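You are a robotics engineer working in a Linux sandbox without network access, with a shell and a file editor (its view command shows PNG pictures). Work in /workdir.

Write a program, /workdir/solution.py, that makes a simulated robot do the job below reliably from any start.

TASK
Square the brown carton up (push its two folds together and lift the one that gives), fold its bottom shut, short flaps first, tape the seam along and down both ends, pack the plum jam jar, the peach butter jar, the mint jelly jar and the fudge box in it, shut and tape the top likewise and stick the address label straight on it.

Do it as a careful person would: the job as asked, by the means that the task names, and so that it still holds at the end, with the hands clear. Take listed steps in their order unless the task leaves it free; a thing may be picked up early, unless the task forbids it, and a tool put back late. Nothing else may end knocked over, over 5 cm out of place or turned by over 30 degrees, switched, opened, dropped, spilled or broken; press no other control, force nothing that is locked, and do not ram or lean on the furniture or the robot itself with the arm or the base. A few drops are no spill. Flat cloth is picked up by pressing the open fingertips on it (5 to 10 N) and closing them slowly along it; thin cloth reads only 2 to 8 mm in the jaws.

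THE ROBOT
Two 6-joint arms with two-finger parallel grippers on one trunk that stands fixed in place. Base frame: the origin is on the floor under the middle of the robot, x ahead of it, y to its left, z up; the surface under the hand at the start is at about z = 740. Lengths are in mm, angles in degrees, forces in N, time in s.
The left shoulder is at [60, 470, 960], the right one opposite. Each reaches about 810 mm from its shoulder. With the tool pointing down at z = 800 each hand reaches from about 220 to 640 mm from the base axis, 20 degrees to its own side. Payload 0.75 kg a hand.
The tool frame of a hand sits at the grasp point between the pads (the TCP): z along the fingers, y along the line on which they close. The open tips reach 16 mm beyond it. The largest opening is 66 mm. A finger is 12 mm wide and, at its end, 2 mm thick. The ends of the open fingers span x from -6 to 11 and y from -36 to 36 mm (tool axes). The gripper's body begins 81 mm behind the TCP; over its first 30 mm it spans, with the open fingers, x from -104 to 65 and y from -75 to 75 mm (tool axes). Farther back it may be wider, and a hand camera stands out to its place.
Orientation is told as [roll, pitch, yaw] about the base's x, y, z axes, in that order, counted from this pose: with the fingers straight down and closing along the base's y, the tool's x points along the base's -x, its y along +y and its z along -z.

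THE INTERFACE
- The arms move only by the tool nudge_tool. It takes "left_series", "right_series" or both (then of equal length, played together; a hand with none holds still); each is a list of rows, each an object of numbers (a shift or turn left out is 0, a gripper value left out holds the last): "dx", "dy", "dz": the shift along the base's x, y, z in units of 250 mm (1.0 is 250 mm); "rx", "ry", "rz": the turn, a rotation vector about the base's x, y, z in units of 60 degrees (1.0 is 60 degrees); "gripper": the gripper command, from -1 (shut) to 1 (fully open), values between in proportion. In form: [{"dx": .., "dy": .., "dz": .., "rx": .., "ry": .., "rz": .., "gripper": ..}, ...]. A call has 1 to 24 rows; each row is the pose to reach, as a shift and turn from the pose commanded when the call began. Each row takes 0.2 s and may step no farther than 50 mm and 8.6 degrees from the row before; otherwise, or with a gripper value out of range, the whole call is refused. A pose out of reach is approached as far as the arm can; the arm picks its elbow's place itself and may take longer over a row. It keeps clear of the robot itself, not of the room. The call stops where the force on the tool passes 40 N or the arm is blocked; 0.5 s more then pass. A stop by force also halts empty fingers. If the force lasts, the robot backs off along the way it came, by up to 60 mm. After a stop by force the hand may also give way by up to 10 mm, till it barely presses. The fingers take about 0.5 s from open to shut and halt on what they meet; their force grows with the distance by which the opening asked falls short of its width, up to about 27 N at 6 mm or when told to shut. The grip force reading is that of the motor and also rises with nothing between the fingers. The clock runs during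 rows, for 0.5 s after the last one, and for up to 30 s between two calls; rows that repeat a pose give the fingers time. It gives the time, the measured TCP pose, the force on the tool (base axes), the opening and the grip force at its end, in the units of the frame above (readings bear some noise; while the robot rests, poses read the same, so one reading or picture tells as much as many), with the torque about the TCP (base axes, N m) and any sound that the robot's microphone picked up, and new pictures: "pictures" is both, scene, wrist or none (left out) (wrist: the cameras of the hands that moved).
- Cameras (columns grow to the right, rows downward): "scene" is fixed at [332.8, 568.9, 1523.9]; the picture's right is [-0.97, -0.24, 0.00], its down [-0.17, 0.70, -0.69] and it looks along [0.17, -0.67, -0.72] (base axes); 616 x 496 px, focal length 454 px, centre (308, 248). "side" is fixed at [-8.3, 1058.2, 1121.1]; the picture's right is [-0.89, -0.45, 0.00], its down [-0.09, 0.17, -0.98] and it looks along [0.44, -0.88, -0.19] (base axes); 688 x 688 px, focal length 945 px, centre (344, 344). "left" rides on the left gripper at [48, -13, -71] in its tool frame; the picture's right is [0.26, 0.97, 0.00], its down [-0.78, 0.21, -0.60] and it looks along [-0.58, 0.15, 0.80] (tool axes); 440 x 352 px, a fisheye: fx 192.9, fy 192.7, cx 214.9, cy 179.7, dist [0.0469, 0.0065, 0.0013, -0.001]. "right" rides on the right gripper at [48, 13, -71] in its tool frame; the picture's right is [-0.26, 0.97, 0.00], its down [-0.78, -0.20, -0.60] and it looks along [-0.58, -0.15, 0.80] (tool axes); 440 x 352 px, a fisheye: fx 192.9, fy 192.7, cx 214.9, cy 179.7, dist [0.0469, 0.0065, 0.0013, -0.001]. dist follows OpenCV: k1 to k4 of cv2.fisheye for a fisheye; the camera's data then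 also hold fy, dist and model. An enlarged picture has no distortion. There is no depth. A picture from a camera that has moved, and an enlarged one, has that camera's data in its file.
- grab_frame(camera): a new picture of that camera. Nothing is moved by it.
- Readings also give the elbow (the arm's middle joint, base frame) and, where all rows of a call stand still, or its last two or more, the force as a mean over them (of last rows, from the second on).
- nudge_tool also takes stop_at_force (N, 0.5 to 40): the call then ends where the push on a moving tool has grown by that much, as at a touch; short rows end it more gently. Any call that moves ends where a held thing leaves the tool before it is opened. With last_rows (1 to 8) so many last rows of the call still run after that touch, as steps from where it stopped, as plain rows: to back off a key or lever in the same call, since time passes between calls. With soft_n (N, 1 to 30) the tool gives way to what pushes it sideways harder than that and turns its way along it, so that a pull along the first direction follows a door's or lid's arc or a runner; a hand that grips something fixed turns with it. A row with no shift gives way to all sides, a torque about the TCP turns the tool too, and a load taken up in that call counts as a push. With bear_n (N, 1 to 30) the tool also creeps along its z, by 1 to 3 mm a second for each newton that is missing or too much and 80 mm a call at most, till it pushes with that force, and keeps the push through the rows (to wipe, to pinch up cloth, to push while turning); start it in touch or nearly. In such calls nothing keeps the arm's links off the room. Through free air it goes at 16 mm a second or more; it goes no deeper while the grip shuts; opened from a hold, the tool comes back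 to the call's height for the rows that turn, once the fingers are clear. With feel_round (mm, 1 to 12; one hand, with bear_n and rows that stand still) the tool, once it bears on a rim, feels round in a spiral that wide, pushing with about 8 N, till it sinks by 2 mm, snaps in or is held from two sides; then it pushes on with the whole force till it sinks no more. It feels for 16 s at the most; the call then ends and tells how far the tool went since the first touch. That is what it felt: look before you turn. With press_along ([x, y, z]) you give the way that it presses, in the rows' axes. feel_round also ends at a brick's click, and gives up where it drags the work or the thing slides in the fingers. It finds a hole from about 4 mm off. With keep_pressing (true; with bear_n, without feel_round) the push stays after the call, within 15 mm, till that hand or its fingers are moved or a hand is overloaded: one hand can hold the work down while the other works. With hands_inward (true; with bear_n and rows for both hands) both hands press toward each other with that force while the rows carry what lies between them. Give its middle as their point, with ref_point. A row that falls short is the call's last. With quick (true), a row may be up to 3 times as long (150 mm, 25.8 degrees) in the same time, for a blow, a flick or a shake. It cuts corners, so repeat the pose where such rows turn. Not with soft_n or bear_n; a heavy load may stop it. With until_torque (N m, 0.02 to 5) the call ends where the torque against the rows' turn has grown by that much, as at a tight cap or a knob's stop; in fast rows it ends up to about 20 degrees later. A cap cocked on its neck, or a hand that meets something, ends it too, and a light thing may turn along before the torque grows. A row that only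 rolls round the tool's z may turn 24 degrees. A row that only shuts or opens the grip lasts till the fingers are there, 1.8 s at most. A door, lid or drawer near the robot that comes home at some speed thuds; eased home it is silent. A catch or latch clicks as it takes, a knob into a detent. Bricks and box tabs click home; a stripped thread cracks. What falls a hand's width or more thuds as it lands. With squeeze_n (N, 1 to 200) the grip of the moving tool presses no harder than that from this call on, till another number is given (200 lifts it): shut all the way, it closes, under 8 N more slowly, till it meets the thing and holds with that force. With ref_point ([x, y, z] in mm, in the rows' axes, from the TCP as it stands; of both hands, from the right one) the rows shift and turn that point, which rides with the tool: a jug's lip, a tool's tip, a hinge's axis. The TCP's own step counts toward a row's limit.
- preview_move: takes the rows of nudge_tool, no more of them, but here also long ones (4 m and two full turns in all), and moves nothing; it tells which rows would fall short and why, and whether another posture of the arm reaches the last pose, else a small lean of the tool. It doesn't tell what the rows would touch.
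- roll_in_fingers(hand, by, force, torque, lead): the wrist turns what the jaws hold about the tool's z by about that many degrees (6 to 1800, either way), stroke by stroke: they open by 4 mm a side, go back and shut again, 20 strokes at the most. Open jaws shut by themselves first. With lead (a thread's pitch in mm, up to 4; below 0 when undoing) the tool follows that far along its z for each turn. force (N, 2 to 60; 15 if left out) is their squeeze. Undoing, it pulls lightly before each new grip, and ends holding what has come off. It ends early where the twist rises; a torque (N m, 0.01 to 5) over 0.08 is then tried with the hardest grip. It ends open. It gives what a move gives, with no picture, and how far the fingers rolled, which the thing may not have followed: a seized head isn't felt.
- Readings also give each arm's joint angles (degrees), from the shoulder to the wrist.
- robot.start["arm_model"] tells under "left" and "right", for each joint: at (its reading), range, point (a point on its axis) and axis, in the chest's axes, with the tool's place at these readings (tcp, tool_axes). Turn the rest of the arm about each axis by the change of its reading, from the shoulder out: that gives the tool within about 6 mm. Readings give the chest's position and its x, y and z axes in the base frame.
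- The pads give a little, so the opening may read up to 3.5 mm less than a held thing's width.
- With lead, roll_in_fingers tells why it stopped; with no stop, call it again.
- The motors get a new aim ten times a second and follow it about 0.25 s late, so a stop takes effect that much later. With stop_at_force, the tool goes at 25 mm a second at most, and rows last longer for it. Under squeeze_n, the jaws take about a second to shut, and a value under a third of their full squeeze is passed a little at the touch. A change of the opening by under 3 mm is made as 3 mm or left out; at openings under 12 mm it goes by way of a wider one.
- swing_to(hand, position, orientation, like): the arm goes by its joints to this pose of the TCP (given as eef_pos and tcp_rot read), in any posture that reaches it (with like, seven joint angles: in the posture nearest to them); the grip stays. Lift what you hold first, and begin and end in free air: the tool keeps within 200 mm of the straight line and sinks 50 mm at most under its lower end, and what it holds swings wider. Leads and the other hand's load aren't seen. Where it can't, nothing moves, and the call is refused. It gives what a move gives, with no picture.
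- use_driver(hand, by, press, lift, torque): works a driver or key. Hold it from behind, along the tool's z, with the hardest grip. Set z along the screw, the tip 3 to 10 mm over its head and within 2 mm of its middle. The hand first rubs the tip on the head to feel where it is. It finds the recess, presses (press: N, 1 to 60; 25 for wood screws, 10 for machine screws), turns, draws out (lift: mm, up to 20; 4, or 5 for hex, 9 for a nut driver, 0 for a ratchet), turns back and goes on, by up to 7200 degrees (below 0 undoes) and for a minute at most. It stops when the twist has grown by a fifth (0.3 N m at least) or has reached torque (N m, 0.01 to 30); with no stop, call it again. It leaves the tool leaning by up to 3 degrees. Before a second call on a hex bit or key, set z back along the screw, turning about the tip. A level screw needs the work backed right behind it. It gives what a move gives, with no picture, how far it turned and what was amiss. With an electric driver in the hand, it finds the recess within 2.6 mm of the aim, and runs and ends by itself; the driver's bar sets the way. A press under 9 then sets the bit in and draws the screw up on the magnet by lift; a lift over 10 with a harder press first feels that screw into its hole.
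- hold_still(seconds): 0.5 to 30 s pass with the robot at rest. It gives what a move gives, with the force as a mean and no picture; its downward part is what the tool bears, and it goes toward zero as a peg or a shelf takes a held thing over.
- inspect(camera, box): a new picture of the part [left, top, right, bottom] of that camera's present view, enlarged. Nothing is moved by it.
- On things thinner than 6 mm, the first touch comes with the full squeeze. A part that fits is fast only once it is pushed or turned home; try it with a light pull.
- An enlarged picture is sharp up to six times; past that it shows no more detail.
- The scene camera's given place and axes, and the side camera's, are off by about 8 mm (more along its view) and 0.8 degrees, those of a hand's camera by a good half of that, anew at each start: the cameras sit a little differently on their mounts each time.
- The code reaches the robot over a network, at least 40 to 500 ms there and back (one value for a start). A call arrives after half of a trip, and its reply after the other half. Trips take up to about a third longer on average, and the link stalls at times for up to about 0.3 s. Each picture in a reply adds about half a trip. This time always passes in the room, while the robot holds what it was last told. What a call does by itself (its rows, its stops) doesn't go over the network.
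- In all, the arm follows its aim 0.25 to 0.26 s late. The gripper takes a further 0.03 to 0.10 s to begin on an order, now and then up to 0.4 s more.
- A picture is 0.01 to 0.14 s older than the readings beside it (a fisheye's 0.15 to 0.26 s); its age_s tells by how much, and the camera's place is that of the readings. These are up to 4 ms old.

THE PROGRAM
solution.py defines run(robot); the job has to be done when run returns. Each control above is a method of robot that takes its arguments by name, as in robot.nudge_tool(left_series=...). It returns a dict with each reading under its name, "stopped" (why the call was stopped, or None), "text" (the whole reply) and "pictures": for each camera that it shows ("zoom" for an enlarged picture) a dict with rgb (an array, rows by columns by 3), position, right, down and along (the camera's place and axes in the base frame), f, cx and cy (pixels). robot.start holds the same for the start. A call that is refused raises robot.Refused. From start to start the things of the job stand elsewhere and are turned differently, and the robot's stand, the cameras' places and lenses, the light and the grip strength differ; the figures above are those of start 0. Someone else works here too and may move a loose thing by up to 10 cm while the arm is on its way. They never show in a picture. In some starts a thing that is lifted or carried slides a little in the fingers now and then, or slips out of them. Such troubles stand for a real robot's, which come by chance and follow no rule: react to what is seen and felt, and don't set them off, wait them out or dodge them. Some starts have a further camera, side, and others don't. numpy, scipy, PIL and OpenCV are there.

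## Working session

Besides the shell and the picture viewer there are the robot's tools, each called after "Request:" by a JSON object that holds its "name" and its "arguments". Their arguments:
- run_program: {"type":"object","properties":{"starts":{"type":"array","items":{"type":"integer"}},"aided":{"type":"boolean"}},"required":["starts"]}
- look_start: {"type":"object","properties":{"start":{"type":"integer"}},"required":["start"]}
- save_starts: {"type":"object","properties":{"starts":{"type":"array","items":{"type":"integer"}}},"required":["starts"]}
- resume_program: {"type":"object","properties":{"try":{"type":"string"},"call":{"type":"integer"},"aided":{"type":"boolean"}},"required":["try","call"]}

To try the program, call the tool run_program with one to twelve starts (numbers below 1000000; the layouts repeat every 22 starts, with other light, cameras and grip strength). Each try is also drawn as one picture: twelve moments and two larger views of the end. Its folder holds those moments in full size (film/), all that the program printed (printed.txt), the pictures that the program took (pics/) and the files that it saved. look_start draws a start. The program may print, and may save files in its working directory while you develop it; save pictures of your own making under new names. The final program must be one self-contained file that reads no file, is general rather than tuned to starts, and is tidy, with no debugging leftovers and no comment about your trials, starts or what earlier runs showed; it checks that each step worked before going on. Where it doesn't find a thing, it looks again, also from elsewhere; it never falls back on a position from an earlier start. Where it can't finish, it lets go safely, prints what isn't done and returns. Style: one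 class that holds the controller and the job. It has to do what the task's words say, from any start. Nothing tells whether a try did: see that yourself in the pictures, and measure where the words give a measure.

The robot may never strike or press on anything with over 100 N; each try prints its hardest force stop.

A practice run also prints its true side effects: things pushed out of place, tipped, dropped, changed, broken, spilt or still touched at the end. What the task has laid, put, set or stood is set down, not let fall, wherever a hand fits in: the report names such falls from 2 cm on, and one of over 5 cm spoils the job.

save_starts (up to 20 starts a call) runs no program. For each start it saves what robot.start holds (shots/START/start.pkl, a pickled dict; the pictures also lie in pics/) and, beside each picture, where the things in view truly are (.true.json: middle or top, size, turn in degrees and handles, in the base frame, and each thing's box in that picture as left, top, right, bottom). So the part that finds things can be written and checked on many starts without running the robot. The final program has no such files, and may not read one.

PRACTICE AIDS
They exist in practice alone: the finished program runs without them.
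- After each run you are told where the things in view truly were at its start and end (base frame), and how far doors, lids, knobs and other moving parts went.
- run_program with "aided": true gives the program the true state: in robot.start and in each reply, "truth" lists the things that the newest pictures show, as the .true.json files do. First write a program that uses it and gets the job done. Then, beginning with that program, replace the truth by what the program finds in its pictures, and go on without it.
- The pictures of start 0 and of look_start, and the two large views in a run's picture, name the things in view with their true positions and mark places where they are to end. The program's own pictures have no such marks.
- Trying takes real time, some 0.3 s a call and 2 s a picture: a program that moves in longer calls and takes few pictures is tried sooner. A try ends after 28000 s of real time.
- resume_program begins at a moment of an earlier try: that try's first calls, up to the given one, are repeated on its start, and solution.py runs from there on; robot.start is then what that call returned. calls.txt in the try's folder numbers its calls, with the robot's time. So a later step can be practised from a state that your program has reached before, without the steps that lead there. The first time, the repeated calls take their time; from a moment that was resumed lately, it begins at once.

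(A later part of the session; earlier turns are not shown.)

```bash
cd /workdir; cat src/d_see.py src/j_find.py src/k_open.py
```

```text
    # ------------------------------------------------------------------ seeing

    def unhidden(self, view):
        """Where a picture shows the room, and not the fingers or the rim of the lens."""
        rows, columns = view['rgb'].shape[:2]
        mask = np.zeros((rows, columns), np.uint8)
        cv2.circle(mask, (round(view['cx']), round(view['cy'])), 215, 1, -1)
        point, rot = self.true_pose(view['side'], view['joints'])
        for k in (1, -1):
            rings = np.array([[(x * half, k * (view['opening'] / 2 + y), z)
                               for x in (1, 0, -1) for y in (-2, thick)]
                              for z in np.linspace(19, -73, 14)
                              for half, thick in [np.minimum(vec(8, 4) + (16 - z) * vec(.32, .4), 27)]])
            pixels = self.project(view, point + rings @ rot.T).astype(np.int32)
            for pair in zip(pixels, pixels[1:]):
                cv2.fillConvexPoly(mask, cv2.convexHull(np.vstack(pair)), 0)
        return mask.astype(np.float32)

    def tints(self, view):
        """The picture as warmth, redness, brightness and a fourth layer that is 1 where it counts."""
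        if 'tints' not in view:
            red, green, blue = np.moveaxis(np.log(view['rgb'].astype(np.float32) + 6), 2, 0)
            mask, light = self.unhidden(view), (red + green + blue) / 3
            around = cv2.blur(light * mask, (101, 101)) / (cv2.blur(mask, (101, 101)) + 1e-6)
            view['tints'] = np.dstack([red - blue, 1.7 * (.58 * red - green + .42 * blue),
                                       light - around, mask])
        return view['tints'] - np.append(self.table_tint[view['side']], 0).astype(np.float32)

    def sample(self, view, image, points):
        """What an image of this view holds at a two-dimensional array of points."""
        return cv2.remap(image, self.project(view, points).astype(np.float32), None, cv2.INTER_LINEAR)

    def balance_colours(self, views):
        """Takes the table's own tint, as each camera shows it, for neutral."""
        table = level_grid(vec(480, 0, TABLE), 160, 560, 20)
        for side in SIGN:
            seen = np.vstack([self.sample(view, self.tints(view), table).reshape(-1, 4)
                              for view in views if view['side'] == side])
            self.table_tint[side] += np.median(seen[seen[:, 3] > .99, :3], axis=0) * (1, 1, 0)

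    def top_view(self, views, grid):
        """The tints of a level grid of points, from the views that see each point best."""
        total = np.zeros(grid.shape[:2] + (4,))
        for view in views:
            seen = self.sample(view, self.tints(view), grid)
            ray = view['eye'] - grid
            weight = (seen[..., 3] > .99) * (1e5 * ray[..., 2] / np.linalg.norm(ray, axis=2)**3 / 300)**2
            total += seen * weight[..., None]
        return (total[..., :3] / (total[..., 3:] + 1e-9)).astype(np.float32)

    @staticmethod
    def likeness(top, shapes, yaw, step):
        """For each point of a top view, how well a pattern laid there correlates with it."""
        size = max(math.hypot(abs(x) + a, abs(y) + b) + r for x, y, a, b, r, _ in shapes) + 12
        grid = level_grid(0, size, size, step) @ rz(yaw)
        pattern, mask = np.zeros(grid.shape, np.float32), np.zeros(grid.shape[:2], np.float32)
        for *shape, tint in shapes:
            distance = outside(grid, *shape)
            pattern += np.clip(.5 - distance / (step + 1), 0, 1)[..., None] * (tint - pattern)
            mask = np.maximum(mask, distance < size / 8)
        mask /= mask.sum()
        pattern -= (pattern * mask[..., None]).sum((0, 1))
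        product = sum(cv2.filter2D(top[..., i], -1, pattern[..., i] * mask) for i in range(3))
        variance = (cv2.filter2D(top * top, -1, mask) - cv2.filter2D(top, -1, mask)**2).sum(2)
        expected = (pattern**2 * mask[..., None]).sum()
        return product / np.sqrt(expected * (np.maximum(variance, 0) + expected / 8))

    def match_pattern(self, name, views, centre, span, yaws, step, avoid=()):
        """The (likeness, place, yaw) that fits a thing's pattern best within a span of a centre."""
        margin = 225 if name == CARTON else 175 if name == GUN else 100
        grid = level_grid(vec(*centre[:2], 0), span[0] + margin, span[1] + margin, step)
        allowed = outside(grid, *centre[:2], *span, 0) <= 0
        for place in avoid:
            allowed &= outside(grid, *place[:2], 0, 0, 45) > 0
        layers = [(self.top_view(views, grid + Z * z), shapes) for z, shapes in PATTERNS[name]]
        best = -1, centre, 0
        for yaw in yaws:
            fits = allowed * np.mean([self.likeness(*layer, yaw, step) for layer in layers], axis=0)
            if fits.max() > best[0]:
                best = fits.max(), grid[np.unravel_index(fits.argmax(), fits.shape)], yaw
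        return best

    def locate(self, name, views, centre, span, yaws, avoid=()):
        """The same, first roughly and then to the millimetre."""
        step = 5 if name in (CARTON, GUN) else 3
        _, centre, yaw = self.match_pattern(name, views, centre, span, yaws, step, avoid)
        yaws = [0] if name in JARS else yaw + np.arange(-6, 6.1, 1.5)
        fit, centre, yaw = self.match_pattern(name, views, centre, (9, 9), yaws, step / 3)
        return fit, vec(*centre[:2], PATTERNS[name][0][0]), yaw

    # ------------------------------------------------------------------ finding things

    def watch(self, *sides):
        """Pictures of the carton from above the near corners of the table."""
        for side in sides:
            k = SIGN[side]
            self.swing(side, (vec(260, k * 205 + self.things[CARTON][0][1] / 2, 1040), hand(-k * 55)))
        self.move(**{side: [self.shifted(side, 0, 66)] for side in sides})
        return [self.look(side) for side in sides]

    def survey(self):
        views = []
        for side in SIGN:
            self.swing_joints(side, TOUR[-1])
        for side in SIGN:
            for joints in TOUR:
                self.swing_joints(side, joints)
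                views.append(self.look(side))
        self.calibrate(views)
        self.find_all(views)

    # ------------------------------------------------------------------ opening the carton

    def at(self, x, y, z, rot, *opening):
        """Fingertips at a place in the carton's frame."""
        centre, yaw = self.things[CARTON]
        return tips_at(centre + rz(yaw) @ vec(x, y, z), rz(yaw) @ rot, *opening)

    def gap(self):
        """The y of the gun's left side and of the feeder's right side."""
        (gun, _), (feeder, yaw) = self.things[GUN], self.things[FEEDER]
        return gun[1] + 65, feeder[1] - np.abs(cos_sin(yaw)).sum() * 60

    def work_place(self):
        """Where the carton stands for taping and packing."""
        low, high = self.gap()
        return vec(400, max(min(-5, high - 190), low + 115, -35), 0)

    @staticmethod
    def on_fold(k, inward, z, lean=None):
        """Place and attitude of open fingers at the flat carton's left (1) or right (-1) fold."""
        lean = 14.5 - 1.5 * k if lean is None else lean
        return 0, k * (HALF_FLAT - inward), z + 10.5 * cos_sin(lean)[1], hand(-k * 90, 90 - lean)

    def next_stop(self, yaw):
        """Where the flat carton is slid to: far turns are made where there is most room."""
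        place, heading = self.flat_place
        if abs(yaw - heading) > 58:
            return vec(430, sum(self.gap()) / 2, TABLE), yaw + np.sign(heading - yaw) * 58
        return place, heading

    def fold_room(self, centre, yaw):
        """How clear of gun and feeder the flat carton is, with a hand beside each fold."""
        shape = np.vstack([rectangle(122, 174), rectangle(70, 110)] + [
            hand_outline(side, tips_at(vec(x, y, z), rot), 66)
            for side, k in SIGN.items() for x, y, z, rot in [self.on_fold(k, -12, 0)]])
        return self.clearance(shape @ rz(yaw).T + centre, (CARTON,) + ITEMS)

    def plan_squaring(self):
        """Chooses where the flat carton is to lie, and notes what it sweeps on its way there."""
        self.flat_place = min(
            ((vec(x, y, TABLE), yaw) for x, y, yaw in itertools.product(
                range(375, 511, 15), range(-120, 161, 8), range(-15, 16, 5))),
            key=lambda place: (5 * max(0, 15 - self.fold_room(*place)) + abs(place[0][0] - 450) / 6
                               + abs(place[0][1]) / 10 + abs(place[1]) / 2))
        centre, yaw = self.things[CARTON]
        self.swept = rectangle(122, 240) @ rz(self.flat_place[1]).T + self.flat_place[0]
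        while True:
            place, heading = self.next_stop(yaw)
            self.swept = np.vstack([self.swept] + [
                rectangle(122, 174) @ rz(yaw + (heading - yaw) * t).T + centre + (place - centre) * t
                for t in np.linspace(.2, 1, 5)])
            centre, yaw = place, heading
            if yaw == self.flat_place[1]:
                return

    def line_up_flat(self):
        """Slides the flat carton, under both hands, to where its folds can be got at."""
        for _ in range(8):
            centre, yaw = self.find_carton('flat')
            place, heading = self.next_stop(yaw)
            shift, turn = place - centre, heading - yaw
            self.trace('room', round(self.fold_room(centre, yaw)), place, heading)
            if (abs(turn) < 7 and np.linalg.norm(shift) < 20
                    and self.fold_room(centre, yaw) > min(9, self.fold_room(place, heading) - 4)):
                return

            def spot(k, t, z):
                point = centre + shift * t + rz(turn * (t - .5)) @ Y * k * 72 + Z * z
                return within_reach(SIDE[k], tips_at(point, hand(-k * 90, 70), 0))

            self.both(lambda k: [spot(k, 0, 130), spot(k, 0, 30)])
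            self.settle(*SIGN)
            self.both(lambda k: [spot(k, 0, 1)], speed=40)
            self.both(lambda k: [spot(k, t, 1) for t in (.25, .5, .75, 1)], speed=50)
            self.trace('dragged')
            self.both(lambda k: [spot(k, 1, 18)], speed=15)
            self.both(lambda k: [spot(k, 1, 130)])
        raise Unfinished('the flat carton would not slide into place')

    def square(self, height):
        """Pushes the folds together, lifts the right one and bends the walls past square.

        The walls give only when the fingertips meet the folds at their very hinges: the left one
        on the table, the right one about `height` over it. False if they stay flat.
        """
        floor, hinge = {1: 0, -1: 0}, {1: .3, -1: height}

        def fold(k, inward, z, lean=None):
            return self.at(*self.on_fold(k, inward, z + floor[k], lean), 66)

        def pushing(k, inward, lift=0):
            return fold(k, inward, hinge[k] + lift * (k < 0))

        def over_fold(inward, z, lean, depth=14):
            c, s = cos_sin(FINGER_TAPER - lean)
            return fold(-1, inward - depth * s, z - depth * c, lean)

        def raised(k, angle, z=3):
            c, s = cos_sin(angle)
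            if k > 0:
                return fold(k, 6, z, max(13, angle - 39))
            return over_fold(9 + 145 * (1 - c), 4 + 145 * s, np.interp(angle, (38, 56, 90), (6, -3, -10)),
                             min(14, angle - 32))

        def bent(k, angle):
            c, s = cos_sin(angle)
            if k > 0:
                return fold(k, 6 + 200 * (1 - c), 3 + 200 * s, 51 + angle * .3)
            return over_fold(154 - min(angle, 10) / 2, 149, angle * .48 - 10)

        self.both(lambda k: [fold(k, 0, 130), fold(k, -15, 16)])
        self.settle(*SIGN)
        self.both(lambda k: [fold(k, -15, -5)], speed=30)
        floor = {k: self.pose(side)[0][2] - fold(k, 0, 0)[0][2] for k, side in SIDE.items()}
        self.trace('floor', vec(*floor.values()))
        self.both(lambda k: [fold(k, -17, 12), pushing(k, -9)], speed=30)
        self.settle(*SIGN, within=.6)
        self.both(lambda k: [pushing(k, -3)], speed=25)
        self.settle(*SIGN, within=.6)
        self.both(lambda k: [pushing(k, 0), pushing(k, 9, 4)], speed=25)
        flat = self.span()
        self.trace('flat', round(flat))
        if flat > 2 * HALF_FLAT - 5:
            self.both(lambda k: [pushing(k, 10, 28), pushing(k, 19, 28), pushing(k, 19, 68)], speed=20)
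        self.trace('gave', round(flat - self.span()))
        if not 3 < flat - self.span() < 21:
            self.both(lambda k: [pushing(k, 6, 3), pushing(k, -12, 3), fold(k, -12, 130)], speed=50)
            return False
        self.both(lambda k: [raised(k, angle, .3) for angle in (38, 47, 56)], speed=50)
        self.trace('56')
        self.both(lambda k: [raised(k, 57)])
        low, high = self.gap()
        self.things[CARTON] = vec(445, np.clip(0, low + 145, high - 240) - 72, TABLE), 0
        self.both(lambda k: [raised(k, 57)], speed=50, turn=15)
        self.trace('57')
        self.both(lambda k: [raised(k, angle) for angle in (68, 79, 90)], speed=50)
        self.trace('square')
        self.both(lambda k: [bent(k, a) for a in (4, 10, 20)], speed=50)
        self.trace('half')
        self.both(lambda k: [bent(k, a) for a in (30, 40, 50)], speed=50)
        self.trace('bent')
        self.both(lambda k: [bent(k, a) for a in (40, 30, 20, 10, 0)], speed=60)
        self.move(left=[self.shifted('left', vec(0, 25, 10)), self.shifted('left', vec(0, 50, 170))],
                  right=[self.shifted('right', vec(0, -50, 0)), self.shifted('right', vec(0, -70, 70))],
                  speed=80)
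        return True

    def stand_up(self):
        """Takes the open carton by both short bottom flaps and stands it on its top end."""
        centre, yaw = self.things[CARTON]
        middle = centre + rz(yaw) @ (rx(self.skew) @ Z * HALF_WIDTH + Z * 1.5)
        place = self.work_place() * (0, .5, 0) + X * 390

        def flap(k, t, height, back=0, *opening):
            axes = rz(yaw * (1 - t)) @ ry(90 * t)
            skewed = axes @ rx(self.skew * max(1 - 2 * t, 0))
            rot = axes @ hand(0, 17)
            point = middle + (place - middle) * min(1.5 * t, 1)
            point = vec(*point[:2], height) + axes @ Y * k * HALF_LENGTH + skewed @ vec(-85, 0, 30)
            return (point - rot[:, 2] * back, rot) + opening

        for side, k in SIGN.items():
            self.swing(side, flap(k, 0, middle[2] + 80, 70), flap(k, 0, middle[2]), flap(k, 1, 878))
        self.both(lambda k: [flap(k, 0, middle[2], 60, 50)])
        self.settle(*SIGN)
        self.both(lambda k: [flap(k, 0, middle[2])], speed=70)
        self.both(lambda k: [flap(k, 0, middle[2], 0, 0)], hold=4)
        self.trace('pinched')
        self.both(lambda k: [flap(k, t, z) for t, z in ((.17, 860), (.45, 888), (.72, 895), (1, 878))],
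                  speed=100)
        self.both(lambda k: [flap(k, 1, 858)], speed=40)
        self.trace('stood')
        self.both(lambda k: [flap(k, 1, 861, 0, 40)], hold=3)
        self.move(**{side: [self.shifted(side, Z * 10), within_reach(side, self.shifted(side, Z * 75))]
                     for side in SIGN})
        self.things[CARTON] = place, -90

    def crease_short_flaps(self):
        """Bends both short bottom flaps right in, so that they spring back only to shut."""
        def straddle(k, out, z, lean, opening):
            return self.at(-k * out, 7, z - 4, rz(90) @ rx(-k * lean) @ DOWN, opening)

        def push(k, angle, radius, lean, opening, off=0):
            out, z = on_flap(HALF_LENGTH, angle, radius, off)
            c, s = cos_sin(lean)
            return straddle(k, out + c * opening / 2, z - s * opening / 2, lean, opening)

        self.both(lambda k: [push(k, 0, 120, 25, 0, 30), push(k, 0, 50, 25, 0, 25)])
        self.settle(*SIGN)
        self.both(lambda k: [push(k, *way) for way in (
            (0, 50, 25, 0), (25, 50, 20, 0), (50, 46, 10, 30), (75, 42, 5, 60), (100, 38, 5, 60),
            (125, 35, 5, 60))], speed=60)
        for opening in (30, 16, 8):
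            self.both(lambda k: [straddle(k, 104 - opening / 2, -25, 5, opening)], speed=30, hold=1)
        self.trace('creased')
        self.both(lambda k: [straddle(k, 85, -22, 5, 60), straddle(k, 85, 50, 10, 60),
                             straddle(k, 100, 110, 15, 60)], speed=60)
```

```bash
cd /workdir; cat src/n_shut.py src/o_tape.py src/p_label.py src/x_job.py
```

```text
    # ------------------------------------------------------------------ folding

    def hold_short_flaps(self):
        """Folds both short flaps in; the right hand's open fingers end up one on each."""
        def near(angle, out=0):
            x, z = on_flap(HALF_LENGTH, angle, 45, out)
            return self.at(-x, 18, z - 4, hand(-15, 45), 0)

        def far(angle, out=0):
            x, z = on_flap(HALF_LENGTH, angle, min(52 + angle / 3, 66), out)
            return self.at(x - 33, -14, z - 4, hand(90, 55 + min(angle, 90) / 5, 180), 66)

        for side, (point, rot, opening) in (('left', near(0, 25)), ('right', far(0, 25))):
            self.swing(side, within_reach(side, (point + Z * 70, rot)))
            self.go(side, (point, rot, opening))
        self.settle('left', 'right')
        self.move(left=[near(a) for a in (0, 15, 30, 45, 60, 75, 90, 98)],
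                  right=[far(a) for a in (0, 10, 20, 30, 40, 50, 60, 70)], speed=50)
        self.trace('near')
        self.go('right', far(85), far(100), speed=40)
        self.trace('far')
        self.go('left', near(80), near(70, 30), self.at(-170, 60, 120, hand(-15, 45)), speed=80)
        self.trace('both')

    def left_flap(self, angle, out=0):
        y, z = on_flap(HALF_WIDTH, angle, 56, out)
        return self.at(-20, y, z + 3, HOLDING, 0)

    def right_flap(self, angle, out=0):
        y, z = on_flap(HALF_WIDTH, angle, 54, out)
        return self.at(-62, -y, z + 3, hand(90, 50, 180), 0)

    def shut_top(self):
        """Ends with the left hand across the seam, holding both long flaps."""
        self.hold_short_flaps()
        point, rot, _ = self.left_flap(0, 25)
        self.swing('left', (point + Z * 70, rot))
        self.go('left', self.left_flap(0, 25))
        self.settle('left')
        self.go('left', *[self.left_flap(a) for a in (0, 15, 30, 45, 60, 75, 90, 103)], speed=50)
        self.trace('left')
        self.shift('right', Z * 100)
        self.fold_right_flap()
        self.go('left', self.left_flap(75), speed=50)
        self.hold_seam()

    def fold_right_flap(self):
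        point, rot, _ = self.right_flap(0, 25)
        self.swing('right', (point + Z * 60, rot))
        self.go('right', self.right_flap(0, 25))
        self.settle('right')
        self.go('right', *[self.right_flap(a) for a in (0, 15, 30, 45, 60, 75, 90, 103)], speed=50)
        self.trace('right')

    def hold_seam(self):
        """The left hand goes from its flap across the seam and holds both; the right lets go."""
        self.go('left', self.at(-20, 0, 22, HOLDING), self.at(-20, -17, 12, HOLDING),
                self.at(-20, -17, -14, HOLDING), speed=50)
        self.go('right', self.right_flap(80, 20), self.at(-62, -120, 100, hand(90, 50, 180), 50))
        self.trace('hold')
        self.find_carton('inverted' if self.shape == 'standing' else 'shut', 'right')

    def shut_bottom(self):
        """Turns the carton by one long flap, folds the other, then that one, and holds both."""
        start, yaw = self.things[CARTON]
        place, heading = self.work_place(), -14
        place[2] = start[2]

        def pinch(angle, back=0, *opening):
            x, y, z = Y * HALF_WIDTH + rx(angle) @ vec(-70 - back, 0, 48)
            return self.at(x, y, z, rx(angle) @ hand(0, 8), *opening)

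        above, path = (pinch(0, 70)[0] + Z * 40, pinch(0)[1]), []
        for t in np.linspace(1, 0, 7):
            self.things[CARTON] = start + (place - start) * t, yaw + (heading + 4 - yaw) * t
            path.insert(0, pinch(0))
        self.swing('left', above, *path)
        self.go('left', pinch(0, 50, 44))
        self.settle('left')
        self.go('left', pinch(0), speed=60)
        self.grip('left', 0)
        self.trace('pinched')
        self.go('left', *path, speed=60, turn=20)
        self.things[CARTON] = place, heading
        self.trace('turned')
        self.find_carton('standing', 'right')
        self.fold_right_flap()
        self.go('left', *[pinch(a) for a in (0, 20, 40, 60, 72, 45)], speed=50)
        self.trace('rolled')
        self.go('left', pinch(45, 0, 30), pinch(45, 0), pinch(45, 60), speed=50)
        self.shift('left', vec(0, 40, 60), 0)
        self.swing('left', self.at(-20, 90, 110, HOLDING))
        self.go('left', self.left_flap(40, 15), *[self.left_flap(a) for a in (45, 60, 75)], speed=50)
        self.hold_seam()

    def on_wall(self, k, place, angle, second, lift=0, y=69):
        """Open fingertips on a long wall of the carton, tipped by `angle` from bottom up.

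        They hold only while they stand nearly square to the wall, so they ride with it.
        """
        centre, yaw = place
        c, s = cos_sin(angle)
        axes = rz(yaw) @ ry(-angle)
        middle = vec(*centre[:2], TABLE + 86 * abs(c) + 103 * s + lift)
        return tips_at(middle + axes @ vec(52, k * y, 0 if second else 63),
                       axes @ ry(180 * second) @ hand(-k * 90, 11), 66)

    def tip_over(self, second, place):
        """Squeezes the carton between both hands and gives it a quarter turn onto a new place."""
        start = self.things[CARTON]

        def wall(k, t, lift=0, y=69):
            between = [a + (b - a) * t for a, b in zip(start, place)]
            return self.on_wall(k, between, 90 * (second + t), second, lift, y)

        for side, k in SIGN.items():
            self.swing(side, wall(k, 0, 60, 110), wall(k, 0), wall(k, .5), wall(k, 1))
        self.both(lambda k: [wall(k, 0, 0, 92)])
        self.settle(*SIGN)
        self.both(lambda k: [wall(k, 0, 3)], speed=30)
        self.trace('squeezed')
        if not 140 < self.span() < 175:
            self.both(lambda k: [wall(k, 0, 0, 100), wall(k, 0, 80, 130)])
            return
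        grip = np.mean([self.pose(side)[0][2] - wall(k, 0)[0][2] for side, k in SIGN.items()])
        self.both(lambda k: [wall(k, t, 22) for t in np.linspace(0, 1, 7)], speed=70, turn=25)
        self.trace('turned', round(grip, 1))
        self.move(**{side: [self.shifted(side, Z * (wall(k, 1, grip - 2)[0][2] - self.pose(side)[0][2]))]
                     for side, k in SIGN.items()}, speed=30)
        self.trace('set down')
        self.both(lambda k: [wall(k, 1, 0, 88), wall(k, 1, 60, 100), wall(k, 1, 110, 150)], speed=80)
        self.things[CARTON] = place

    def flip(self):
        """Turns the carton the right way up, by way of one of its ends."""
        def cost(place):
            hands = [hand_outline(side, self.on_wall(k, place, 180, 1, 0, 80), 66)
                     for side, k in SIGN.items()]
            return (3 * max(0, 12 - self.clearance(np.vstack(hands), [CARTON]))
                    + np.linalg.norm(place[0] - self.work_place()))

        place = min(((self.work_place() + (x, y, 0), -10) for x in (0, -10, -20)
                     for y in range(-25, 26, 5)), key=cost)
        self.trace('! flip to', place, cost(place))
        self.tip_over(0, place)
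        self.find_carton('lying')
        self.tip_over(1, place)

    # ------------------------------------------------------------------ taping

    def gun_lying(self, roll, up=0, turn=0):
        """The hand on the gun's handle, with the gun rolled up about its length on the table."""
        centre, yaw = self.things[GUN]
        c, s = cos_sin(roll)
        axes = rz(yaw + turn) @ rx(roll)
        handle = vec(*centre[:2], TABLE + 29 * c + 48 * s + up) - rz(yaw) @ GUN_CENTRE
        return handle + axes @ self.gun_grip[0], axes @ self.gun_grip[1]

    def grip_gun(self):
        self.gun_grip = GUN_GRIP
        point = self.gun_lying(0)[0]
        rot = self.gun_lying(10)[1]
        self.swing_joints('right', self.postures('right', (point - rot[:, 2] * 130, rot))[1])
        self.go('right', (point - rot[:, 2] * 50, rot, 50))
        self.settle('right')
        self.go('right', (point, rot), speed=60)
        self.grip('right', 0)

    def leave_gun(self):
        self.let_go('right', 60)
        self.shift('right', -130 * self.goal('right')[1][:, 2])

    def widen_gap(self):
        """Slides the gun aside for the time being, where it leaves too little room to work in."""
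        low, high = self.gap()
        centre, yaw = self.gun_home = self.things[GUN]
        side = rectangle(154, 62, 20) @ rz(yaw).T + (*centre[:2], TABLE)
        shift = 0
        while (high - low + shift < 480
               and self.clearance(side - Y * (shift + 5), (CARTON, GUN)) > 18):
            shift += 5
        if shift > 25:
            self.grip_gun()
            self.shift('right', -Y * shift, speed=40)
            self.things[GUN] = centre - Y * shift, yaw
            self.leave_gun()
            self.still_there(GUN, 'right')

    def take_gun(self):
        self.grip_gun()
        self.payload['right'] = .45
        self.go('right', *[self.gun_lying(roll) for roll in (10, 20, 30, 40)], self.gun_lying(55, 30),
                self.gun_lying(75, 90, -10), self.gun_lying(90, 200, -25), turn=20)

    def put_gun_back(self):
        self.go('right', self.gun_lying(90, 280, -25), self.gun_lying(90, 200, -25),
                self.gun_lying(75, 90, -10), self.gun_lying(55, 30), turn=20)
        self.settle('right')
        self.go('right', *[self.gun_lying(roll) for roll in (40, 30, 20, 10)], turn=20, speed=40)
        self.leave_gun()

    def roller_at(self, x, z, pitch, twist=0):
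        """The hand that puts the roller here over the seam; a twist of the wrist presses it on."""
        centre, yaw = self.things[CARTON]
        axes = rz(yaw) @ ry(pitch) @ rx(90)
        point = centre + rz(yaw) @ vec(x, 0, z) + axes @ (self.gun_grip[0] - ROLLER)
        return point, rz(yaw) @ ry(pitch + twist) @ rx(90) @ self.gun_grip[1]

    def roll(self, *places, speed=30):
        done = self.go('right', *[self.roller_at(*place) for place in places], speed=speed, turn=15)
        self.tape_report(places[-1])
        return done

    def tape_seam(self):
        """One strip: up the far end, along the seam and down the near end."""
        self.go('right', self.gun_lying(90, self.things[CARTON][0][2] - 610, -25))
        self.roll((150, 90, 45), (138, 40, 84), speed=120)
        self.measure_gun()
        self.roll((132, -45, 84), speed=60)
        self.settle('right')
        self.roll((116, -45, 84), (110, -45, 84, 22))
        self.roll((110, -8, 84, 22))
        self.roll((116, -8, 84))
        self.measure_gun()
        self.roll((116, 24, 86), (90, 24, 88))
        self.roll((82, 4, 88), (72, -8, 88))
        self.roll((55, -9, 88))
        self.go('left', self.shifted('left', Z * 50), self.at(-20, 50, 40, HOLDING),
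                self.at(-20, 50, -14, HOLDING), speed=60)
        self.roll((-20, -9, 86), speed=40)
        self.roll((-75, -9, 84))
        self.roll((-100, -9, 82), (-128, -4, 78))
        self.roll((-128, -14, 40))
        self.measure_gun()
        self.roll((-128, -14, 40))
        self.settle('right')
        self.roll((-112, -14, 40), (-108, -14, 40, -20))
        self.roll((-108, -50, 40, -20))
        for pitch in (47, 54, 60):
            self.roll((-108, -50, pitch, -20))
            if 'snap' in self.reply['text']:
                break
        self.roll((-125, -50, 48), (-150, -50, 48), (-150, 50, 48), speed=60)
        self.go('left', self.shifted('left', Z * 70), self.shifted('left', vec(30, 100, 100)))
        self.roll((0, 120, 45), speed=100)

    # ------------------------------------------------------------------ labelling

    def label_pinch(self, heading, up=0, back=0):
        """The left hand on the corner of the label that stands out from the feeder."""
        centre, yaw = self.things[LABEL]
        axes = rz(yaw + 90)
        point = centre + axes @ (vec(-49, 22, up) - rz(heading) @ X * back)
        return tips_at(point, axes @ hand(heading, 15, -90))

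    def take_label(self):
        def room(heading):
            poses = [self.label_pinch(heading, 0, back) for back in (0, 45)]
            wrists = [point - rot[:, 2] * HAND for point, rot in poses]
            return min(min(wrist[0] for wrist in wrists) - 240, 0) - abs(heading + 70)

        heading = max(range(-80, -44, 10), key=room)
        self.swing('left', self.label_pinch(heading, 110, 60), self.label_pinch(heading),
                   self.at(-49, 51, 20, hand(heading, 15, -90)))
        self.go('left', self.label_pinch(heading, 0, 45) + (24,))
        self.settle('left')
        self.still_there(LABEL, 'left')
        self.go('left', self.label_pinch(heading), speed=30)
        self.grip('left', 0)
        self.trace('label', heading)
        axes = rz(self.things[LABEL][1] + 90)
        self.go('left', *[self.shifted('left', axes @ shift)
                          for shift in ((0, 0, 15), (-20, 0, 40), (-60, 0, 80))], speed=30)
        return heading

    def stick_label(self):
        """Lays the label on the left top flap, along the seam, and presses it on."""
        heading = self.take_label()

        def laid(z, pitch, droop):
            return self.at(-49, 51, z, ry(-droop) @ hand(heading, pitch, -90))

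        def dab(x, y, z):
            return self.at(x, y, z, hand(90, 60), 50)

        self.swing('right', dab(0, -60, 150)[:2])
        self.go('left', self.shifted('left', Z * 50), laid(90, 8, 15))
        self.settle('left')
        self.look('left')
        self.go('left', laid(40, 8, 15), laid(25, 8, 12), laid(14, 12, 5), laid(7, 15, 0), speed=30)
        self.go('right', dab(22, 22, 30))
        self.go('right', dab(22, 22, -6), speed=40)
        self.trace('pressed')
        self.grip('left', 14)
        self.shift('left', -40 * self.goal('left')[1][:, 2], speed=30)
        self.shift('left', vec(0, 60, 100), 66)
        for x, y in ((22, 57), (22, 5), (-22, 5), (-22, 30), (-22, 57)):
            self.go('right', self.shifted('right', Z * 26), dab(x, y, 20), dab(x, y, -6), speed=70)
        self.shift('right', vec(0, -80, 120), 66)

    # ------------------------------------------------------------------ the job

    def open_carton(self):
        for height in (5.5, 6.5, 4.5, 7.3, 5.5, 3.5):
            self.line_up_flat()
            if self.square(height):
                self.find_carton('tube')
                return
        raise Unfinished('the carton would not square up')

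    def make_bottom(self):
        self.stand_up()
        self.find_carton('standing')
        self.crease_short_flaps()
        self.find_carton('standing')

    def tape(self):
        self.take_gun()
        self.tape_seam()
        if self.shape == 'shut':
            self.things[GUN] = self.gun_home
        self.put_gun_back()
        self.find_carton(self.shape)

    def top(self):
        self.find_carton('open')
        self.shut_top()

    def label(self):
        self.stick_label()
        self.find_carton('shut')

    def steps(self):
        return [('survey', self.survey), ('lane', self.clear_lane), ('open', self.open_carton),
                ('stand', self.make_bottom), ('bottom', self.shut_bottom), ('tape1', self.tape),
                ('flip', self.flip), ('pack', self.pack), ('top', self.top), ('tape2', self.tape),
                ('label', self.label)]
```

```bash
cd /workdir; cat src/m_pack.py exp/dev.py; cat mk lg
```

```text
    # ------------------------------------------------------------------ packing

    def clearance(self, points, but=()):
        """Least distance from these points to the things on the table."""
        return min(block_distance(points, BLOCKS[self.shape if name == CARTON else name], *place)
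                   for name, place in self.things.items() if name not in but)

    def grasp(self, name, heading, flatter):
        """The pose that holds an item, and the one to come at it from.

        A jar is come at level, so that the fingers centre it, the box from above.
        """
        box, rot = name == FUDGE, hand(heading, PACK_PITCH - flatter)
        point = vec(*self.things[name][0][:2], TABLE + (31 if box else 51)) - rot[:, 2] * 8
        return (point, rot), (point - 45 * unit(rot[:, 2] * (1, 1, box)), rot)

    def grasp_cost(self, name, side, heading, flatter):
        poses = self.grasp(name, heading, flatter)
        joints = [self.postures(side, pose)[0] for pose in poses]
        if reach(side, *poses[0]) > 590 or min(map(joint_room, joints)) < 5:
            return math.inf
        outline = np.vstack([hand_outline(side, pose, 66) for pose in poses])
        room = min(self.clearance(outline, [name]), outline[:, 2].min() - TABLE + 10,
                   np.maximum(outline[:, 0] - PLATFORM[0], outline[:, 2] - PLATFORM[1]).min())
        return (4 * max(0, 15 - room) + 2 * flatter + 25 * self.askew(name, heading)
                + 2 * max(0, 22 - min(q[4] for q in joints)) + max(abs(q[3]) for q in joints) / 20
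                + abs(joints[0][5]) / 20 + reach(side, poses[0][0], DOWN) / 20)

    def askew(self, name, heading):
        return name == FUDGE and abs(wrap(self.things[name][1] - heading, 180)) > 7

    def choose_grasp(self, name):
        """The arm, and the heading and flatness of its hand, that suit an item best."""
        ways = itertools.product(SIGN, wrap(self.things[name][1] + np.arange(0, 360, 15)), (0, 8, 16))
        way = min(ways, key=lambda way: self.grasp_cost(name, *way))
        if self.grasp_cost(name, *way) == math.inf:
            raise Unfinished(f'the {name} is out of reach')
        return way

    def holds(self, side, name):
        return abs(self.opening(side) - WIDTHS[name] + 1) < 4

    def come_to(self, name, side, near):
        """Brings the open hand to a pose near an item, looking whether that stays put."""
        point, rot = near()
        self.swing(side, within_reach(side, (point + Z * 130, rot)))
        self.grip(side, 66)
        if not self.still_there(name, side):
            return False
        self.go(side, within_reach(side, near()))
        self.settle(side)
        return self.still_there(name, side)

    def turn_box(self, side, heading):
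        """Turns the fudge box where it lies, till it points along a heading."""
        def pose(turned, up=0):
            centre, yaw = self.things[FUDGE]
            rot = within_reach(side, (centre, hand(heading + wrap(yaw - heading, 180) * (1 - turned))))[1]
            return tips_at(vec(*centre[:2], TABLE + 19 + up), rot)

        if self.come_to(FUDGE, side, lambda: pose(0, 45)):
            self.go(side, pose(0), speed=40)
            self.grip(side, 0, squeeze_n=8)
            self.go(side, pose(.3), pose(.6), pose(1))
            self.trace('turned', heading)
            self.let_go(side, 66)
            self.things[FUDGE] = self.things[FUDGE][0], heading

    def pick(self, name):
        """Takes an item up. Gives the arm, and the heading and flatness of its hand."""
        for _ in range(8):
            side, heading, flatter = self.choose_grasp(name)
            if self.askew(name, heading):
                self.turn_box(side, heading)
            elif (self.come_to(name, side, lambda: self.grasp(name, heading, flatter)[1])
                  and not self.askew(name, heading)):
                self.go(side, self.grasp(name, heading, flatter)[0], speed=60)
                self.grip(side, 0, squeeze_n=10 if name == FUDGE else 200)
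                self.payload[side] = .1 if name == FUDGE else .2
                lifted = self.go(side, within_reach(side, self.shifted(side, Z * 15)), speed=40)
                self.trace('picked', name, heading, flatter)
                if lifted and self.holds(side, name):
                    return side, heading, flatter
                self.let_go(side, 66)
            self.rise(side)
        raise Unfinished(f'the {name} could not be picked up')

    def rise(self, side):
        self.go(side, within_reach(side, self.shifted(side, Z * max(0, 910 - self.goal(side)[0][2]))))

    def let_go(self, side, opening):
        self.grip(side, opening, squeeze_n=200)
        self.payload[side] = 0

    def in_lane(self, name, centre):
        """Whether an item here would be in the way of the work on the carton."""
        if centre[0] < 605 and abs(centre[1] - self.work_place()[1]) < 270:
            return True
        return self.shape == 'flat' and block_distance(self.swept, BLOCKS[name], centre, 0) < 25

    def free_spot(self, name, side):
        """A bare place aside, handy for this arm and near the item."""
        centre = self.things[name][0]
        spots = [vec(x, y * SIGN[side], TABLE) for x in range(420, 641, 20) for y in range(200, 561, 20)]
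        return min(spots, key=lambda spot: (
            1000 * (self.in_lane(name, spot) or not self.is_bare(spot))
            + 10 * max(0, 90 - self.clearance(spot[None], [name]))
            + abs(np.linalg.norm((spot - SHOULDER[side])[:2]) - 550)
            + np.linalg.norm(spot - centre) / 5))

    def set_aside(self, name, side, heading, flatter):
        """Carries the held item to a free spot and turns it for a good grasp."""
        start, rot = self.grasp(name, heading, flatter)[0]
        spot = self.free_spot(name, side)

        def cost(new):
            self.things[name] = spot, new
            return (self.grasp_cost(name, side, new, flatter) + self.grasp_cost(name, side, new, 0)
                    + abs(wrap(new - heading)) / 15)

        self.things[name] = spot, min(range(-90, 91, 15), key=cost)
        point, turned = self.grasp(name, self.things[name][1], flatter)[0]
        self.go(side, within_reach(side, (start + Z * 95, rot)), (point + Z * 95, turned),
                (point + Z * 15, turned))
        self.lower(side, point[2] - 1)
        self.trace('aside', name, spot)
        self.let_go(side, 66)
        self.rise(side)

    def clear_lane(self):
        self.widen_gap()
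        self.plan_squaring()
        for name in ITEMS:
            if self.in_lane(name, self.things[name][0]):
                self.set_aside(name, *self.pick(name))

    def put_in(self, name, side, grasp, end):
        """Takes the held item in at the far side, where the hand fits, and over to its slot."""
        k = SIGN[side]
        level = grasp[0][2] + 7

        def pose(x, y, above, turn):
            centre, yaw = self.things[CARTON]
            rot = hand(yaw - k * (90 - turn), PACK_PITCH)
            point = centre + rz(yaw) @ vec(x, -k * y, 0) - rot[:, 2] * 8
            return within_reach(side, (vec(*point[:2], level + above), rot))

        entry, slot = (28, (8, 24, 8, 5)) if name == FUDGE else (34, (end * 52, 43, 8, end * 35))
        self.go(side, within_reach(side, (grasp[0] + Z * 190, grasp[1])), pose(0, entry, 195, 0))
        self.go(side, pose(0, entry, 178, 0), speed=60)
        self.settle(side, within=3)
        self.go(side, pose(0, entry, 40, 0), speed=70)
        self.trace('in')
        self.go(side, pose(*slot), speed=40)
        self.lower(side, level - 2)
        self.trace('down')
        self.let_go(side, WIDTHS[name] + 8)
        self.go(side, pose(slot[0] * .8, entry, 35, slot[3] * .8), pose(0, entry, 50, 0), speed=50)
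        self.go(side, pose(0, entry, 150, 0))
        self.shift(side, vec(-40, k * 170, 20), 66)
        del self.things[name]

    def pack(self):
        ends = {side: [1, -1] for side in SIGN}
        for name in ITEMS:
            self.find_carton('open')
            side, heading, flatter = self.pick(name)
            if flatter:
                self.set_aside(name, side, heading, flatter)
                side, heading, flatter = self.pick(name)
            self.put_in(name, side, self.grasp(name, heading, flatter)[0],
                        0 if name == FUDGE else ends[side].pop())

import pickle, base64, json, time, zlib, traceback
np.set_printoptions(precision=1, suppress=True, linewidth=170)
V=vec; K=tuple(SIGN.items()); TN={GUN:'red tape gun'}
class Tap:
    def __init__(s,r,b): s.r,s.b=r,b
    def __getattr__(s,n):
        f=getattr(s.r,n)
        if n in('start','Refused'): return f
        def g(**k):
            o=f(**k)
            if o.get('pictures'): s.b.note(o)
            return o
        return g
def log(*a):
    with open('log.txt','a') as f: print(' '.join(' '.join(map(str,a)).split()),file=f)
class Dev(CartonPacker):
    SPY=('open','bottom','flip','top')
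    SKIP=('robot','reply','truth','fresh','views','saved')
    def __init__(self, robot):
        if 'left_eef_pos' not in robot.start: robot.start.update(robot.hold_still(seconds=.5))
        self.truth={}; self.fresh={}; self.saved=[]; self.step=''
        super().__init__(Tap(robot,self)); self.note(robot.start)
        if ST: self.__dict__.update(pickle.loads(zlib.decompress(base64.b64decode(ST))))
    def state(self, tag):
        d={k:v for k,v in self.__dict__.items() if k not in self.SKIP}
        with open('state.txt','a') as f: f.write(json.dumps([tag,self.reply['time'],base64.b64encode(zlib.compress(pickle.dumps(d))).decode()])+'\n')
    def note(self, r):
        t=r.get('truth') or []
        if isinstance(t,dict): t=t['things']
        self.fresh={x['name']:x for x in t}; self.truth.update(self.fresh)
    def look(self,side):
        v=super().look(side); self.saved.append(dict(v,truth=dict(self.fresh),step=self.step,time=self.reply['time'],other=self.joints('left' if side=='right' else 'right'),things=dict(self.things),by=traceback.extract_stack()[-2].name)); return v
    def plan_rows(self, paths, speed, turn):
        for s in paths:
            m=max(reach(s,*w[:2]) for w in paths[s])
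            if m>604: log('  ! far',s,round(m))
        rows=super().plan_rows(paths,speed,turn)
        for s in paths:
            q=min((r[s][0] for r in rows),key=joint_room)
            if joint_room(q)<1: log('  ! limit',s,q)
            if min(abs(r[s][0][4]) for r in rows)<8: log('  ! singular',s)
        return rows
    def extra(self):
        x=[l[:110] for l in self.reply['text'].split('\n') if l and not l.startswith(('left_','right_','time','chest')) and 'joints allow' not in l and 'stops so far' not in l]
        if x: log('  !',[f.name+':%d'%f.lineno for f in traceback.extract_stack() if f.name not in('go','move','both','shift','grip','extra','swing','swing_joints','run_steps')][-1],x)
    def move(self,*a,**k):
        ok=super().move(*a,**k); self.extra(); return ok
    def swing_joints(self,*a):
        ok=super().swing_joints(*a)
        if not ok: self.extra()
        return ok
    def trace(self, *tag):
        if self.SPY and self.step in self.SPY and not str(tag[0]).startswith(('!','room','floor','dragged')):
            self.zoom('scene',V(*self.things[CARTON][0][:2],830),260); t=self.fresh
            if CARTON in t: c,a=carton_truth(t,self.shape,self.things[CARTON][1]); tag+=('C',c[:2].round(),a,'t%g'%t[CARTON]['tilt'])
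            if self.step=='open': tag+=tuple('w%.0f'%(180-x['now'] if 'back' in n else x['now']) for n,x in t.items() if n.endswith('wall'))[:1]
        log(*tag,*['| %s e%s F%s o%.0f'%(s[0],np.round(self.pose(s)[0]-self.goal(s)[0]).astype(int),np.round(self.force(s)).astype(int),self.opening(s)) for s in SIGN])
    def snap(self, cam): return self.robot.grab_frame(camera=cam)
    def zoom(self, cam, p, half):
        c=self.cams.get(cam)
        if not c: return
        d=np.asarray(p,float)-c['position']; z=d@c['along']
        u=c['cx']+c['f']*(d@c['right'])/z; v=c['cy']+c['f']*(d@c['down'])/z; h=c['f']*half/z; H,W=2*c['cy'],2*c['cx']; hw=h*W/H
        return self.robot.inspect(camera=cam,box=[int(max(0,u-hw)),int(max(0,v-h)),int(min(W,u+hw)),int(min(H,v+h))])
    def angles(self,t): return ' '.join('%s=%g'%(''.join(w[0] for w in n.split()[2:]),x['now']) for n,x in sorted(t.items()) if 'now' in x)
    def run_steps(self,first=None,last=None):
        if not ST: self.cams={c:{k:v for k,v in p.items() if k!='rgb'} for c,p in self.robot.start['pictures'].items() if c in('scene','side')}
        st=self.steps(); names=[n for n,_ in st]
        try:
            for n,f in st[names.index(first or names[0]):names.index(last or names[-1])+1]:
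                self.step=n; log('==',n,round(self.reply['time'])); f(); self.state(n)
            print('through',n,round(self.reply['time']))
        except Exception as e:
            print('FAILED in',self.step,repr(e)[:120]); log('FAILED',repr(e)[:150],[f.name+':%d'%f.lineno for f in traceback.extract_tb(e.__traceback__)][1:6]); self.snap('scene'); self.snap('left'); self.snap('right')
        finally: pickle.dump(dict(views=self.saved,errors=self.errors),open('views.pkl','wb'))
def carton_truth(t,shape,near):
    f=t[CARTON]; c=V(*f['centre']); a=f['yaw']+90
    if shape=='flat': return V(*c[:2],TABLE)+rz(a)@V(0,-72,0),wrap(a)
    if shape=='tube': return V(*c[:2],TABLE),wrap(a)
    if shape=='lying':
        w=[V(*x['centre']) for n,x in t.items() if n in(CARTON,CARTON+' back wall')]
        if len(w)==2: a=bearing((w[0]-w[1])[:2])+90; a=near+wrap(a-near,180); c=(w[0]+w[1])/2
        else: a=near; c=c+rz(a)@Y*74.5*np.sign((V(400,0,0)-c)@rz(a)@Y)
        c=c+rz(a)@X*36; return V(*c[:2],946),a
    up=shape in('open','shut'); c=c+rz(a)@X*(-74.5 if up else 74.5)
    return V(*c[:2],840 if up else 911),near+wrap(a-90-near,180)
class Aided(Dev):
    def is_bare(self,spot): return True
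    def take(self,t,n):
        x=t.get(TN.get(n,n))
        if x: self.things[n]=V(*x['centre']),x['yaw']
        return x
    def find_all(self,views):
        for n in ITEMS+(GUN,FEEDER,LABEL): self.take(self.truth,n)
        self.things[CARTON]=carton_truth(self.truth,'flat',0)
    def still_there(self,n,side):
        old=self.things[n][0]; self.look(side)
        if not self.take(self.fresh,n): self.snap('scene'); self.take(self.fresh,n)
        d=np.linalg.norm((self.things[n][0]-old)[:2])
        if d>12: log('MOVED',n,old,self.things[n][0])
        return d<12
    def find_carton(self,shape,*sides):
        n=len(self.saved); self.watch(*(sides or SIGN)); t={}
        for v in self.saved[n:]: t.update(v['truth']); v['shape']=shape
        for cam in self.cams:
            if CARTON not in t: self.snap(cam); t={**self.fresh,**t}
        if CARTON not in t: log('! no truth'); self.shape=shape; return self.things[CARTON]
        for v in self.saved[n:]: v['all']=t
        self.shape=shape; self.things[CARTON]=carton_truth(t,shape,self.things[CARTON][1])
        for m in ITEMS:
            if m in self.things: self.take(t,m)
        c,a=self.things[CARTON]; log('C',shape,c,a,'tilt',t[CARTON]['tilt'],self.angles(t),*[m[:4]+str(np.round(rz(-a)@(V(*t[m]['centre'])-c)).astype(int))+str(t[m]['tilt'] or '') for m in ITEMS+(LABEL,) if m in t and np.linalg.norm(V(*t[m]['centre'])-c)<130])
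        w=[x['now'] if 'left' in m or 'right' in m else 180-x['now'] for m,x in t.items() if m.endswith('wall')]
        self.skew=90-np.mean(w)
        if shape=='tube' and abs(self.skew)>30: raise Unfinished('not squared')
        if shape not in('flat','tube','lying') and abs(t[CARTON]['tilt']-90)>12: raise Unfinished('tilted')
        return self.things[CARTON]
    def measure_gun(b):
        p,R=b.pose('right'); G=R@b.gun_grip[1].T; c=p+G@(V(150,0,0)-b.gun_grip[0]); b.look('right'); g=gun_truth(b.fresh,G)
        for cam in b.cams:
            if not g: b.zoom(cam,c,130); g=gun_truth(b.fresh,G)
        gr=g[1].T@(p-g[0]); a=to_rotvec(g[1].T@R@RG.T); log('  grip',gr,a); b.saved[-1]['gun']=g
        b.gun_grip=V(gr[0],0,gr[2]),ry(a[1])@RG
    def tape_report(b,l):
        W=rz(b.things[CARTON][1]); log(l,'t%.2f'%(b.torque('right')@W[:,1]),'e',np.round(W.T@(b.pose('right')[0]-b.goal('right')[0])),'F%.0f'%b.force('right')[2])
RG=rz(180)@DOWN
def gun_truth(t,G0):
    t=t.get('red tape gun')
    if not t or 'handles' not in t: return None
    H=V(*t['handles'][0]); d=V(*t['centre'])-H
    def f(x):
        G=Rotation.from_rotvec(x).as_matrix()@G0
        return np.r_[G@V(94.3,17.2,0)-d,(math.degrees(math.acos(G[2,2]))-t['tilt'])*1.5,x*.5]
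    r=least_squares(f,V(.01,.01,.01)); return H,Rotation.from_rotvec(r.x).as_matrix()@G0
def chk(tag,s,poses,kg=0,n=6):
    ps=[poses[0][:2]]+[blend(a,b,(i+1)/n) for a,b in zip(poses,poses[1:]) for i in range(n)]; o=[]
    for q in inverse(s,*ps[0]):
        qs=[q]
        for p in ps[1:]: qs.append(min((x+360*np.round((qs[-1]-x)/360) for x in inverse(s,*p)),key=lambda x:np.abs(x-qs[-1]).sum()))
        o.append('room %d bend %d'%(min(map(joint_room,qs)),min(abs(q[4]) for q in qs)))
    print(tag,s,'reach %d load %.1f'%(max(reach(s,*p) for p in ps),max(shoulder_load(inverse(s,*p)[0],kg) for p in ps)),'| A',o[0],'| B',o[1])
#!/bin/bash
# usage: ./mk CLASS [first [last [run start tag]]]   builds a dev solution.py; prints the call number to resume from
cd /workdir; cat src/[a-y]_*.py > solution.py
python3 - "$@" >> solution.py <<'P'
import json,sys,glob
a=sys.argv[1:]+['']*6; st=None
if a[3]:
    d='/workdir/runs/%03d_start%s'%(int(a[3]),a[4])
    tag,t,st=[x for x in map(json.loads,open(d+'/state.txt')) if str(x[0])==a[5]][-1]
    n=[l.split()[0] for l in open(d+'/calls.txt') if l.split()[0].isdigit() and float(l.split()[1])<=t+.051][-1]
    print('resume',d,n,file=sys.stderr)
print('\nST=',repr(st)); print(open('/workdir/exp/dev.py').read())
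print(open(a[0]).read() if a[0].endswith('.py') else 'def run(robot): %s(robot).run_steps(%r,%r)'%tuple(a[:3]))
P
python3 -c "import ast;ast.parse(open('/workdir/solution.py').read())"
#!/bin/bash
# usage: ./lg run start [from-step [width]]
f=/workdir/runs/$(printf %03d $1)_start$2/log.txt
sed -n "/^== ${3:-}/,\$p" $f | grep -v '^File\|^\^\|^~\|^self\.' | sed 's/\[ /[/g; s/brown carton//g' | cut -c1-${4:-170}
```

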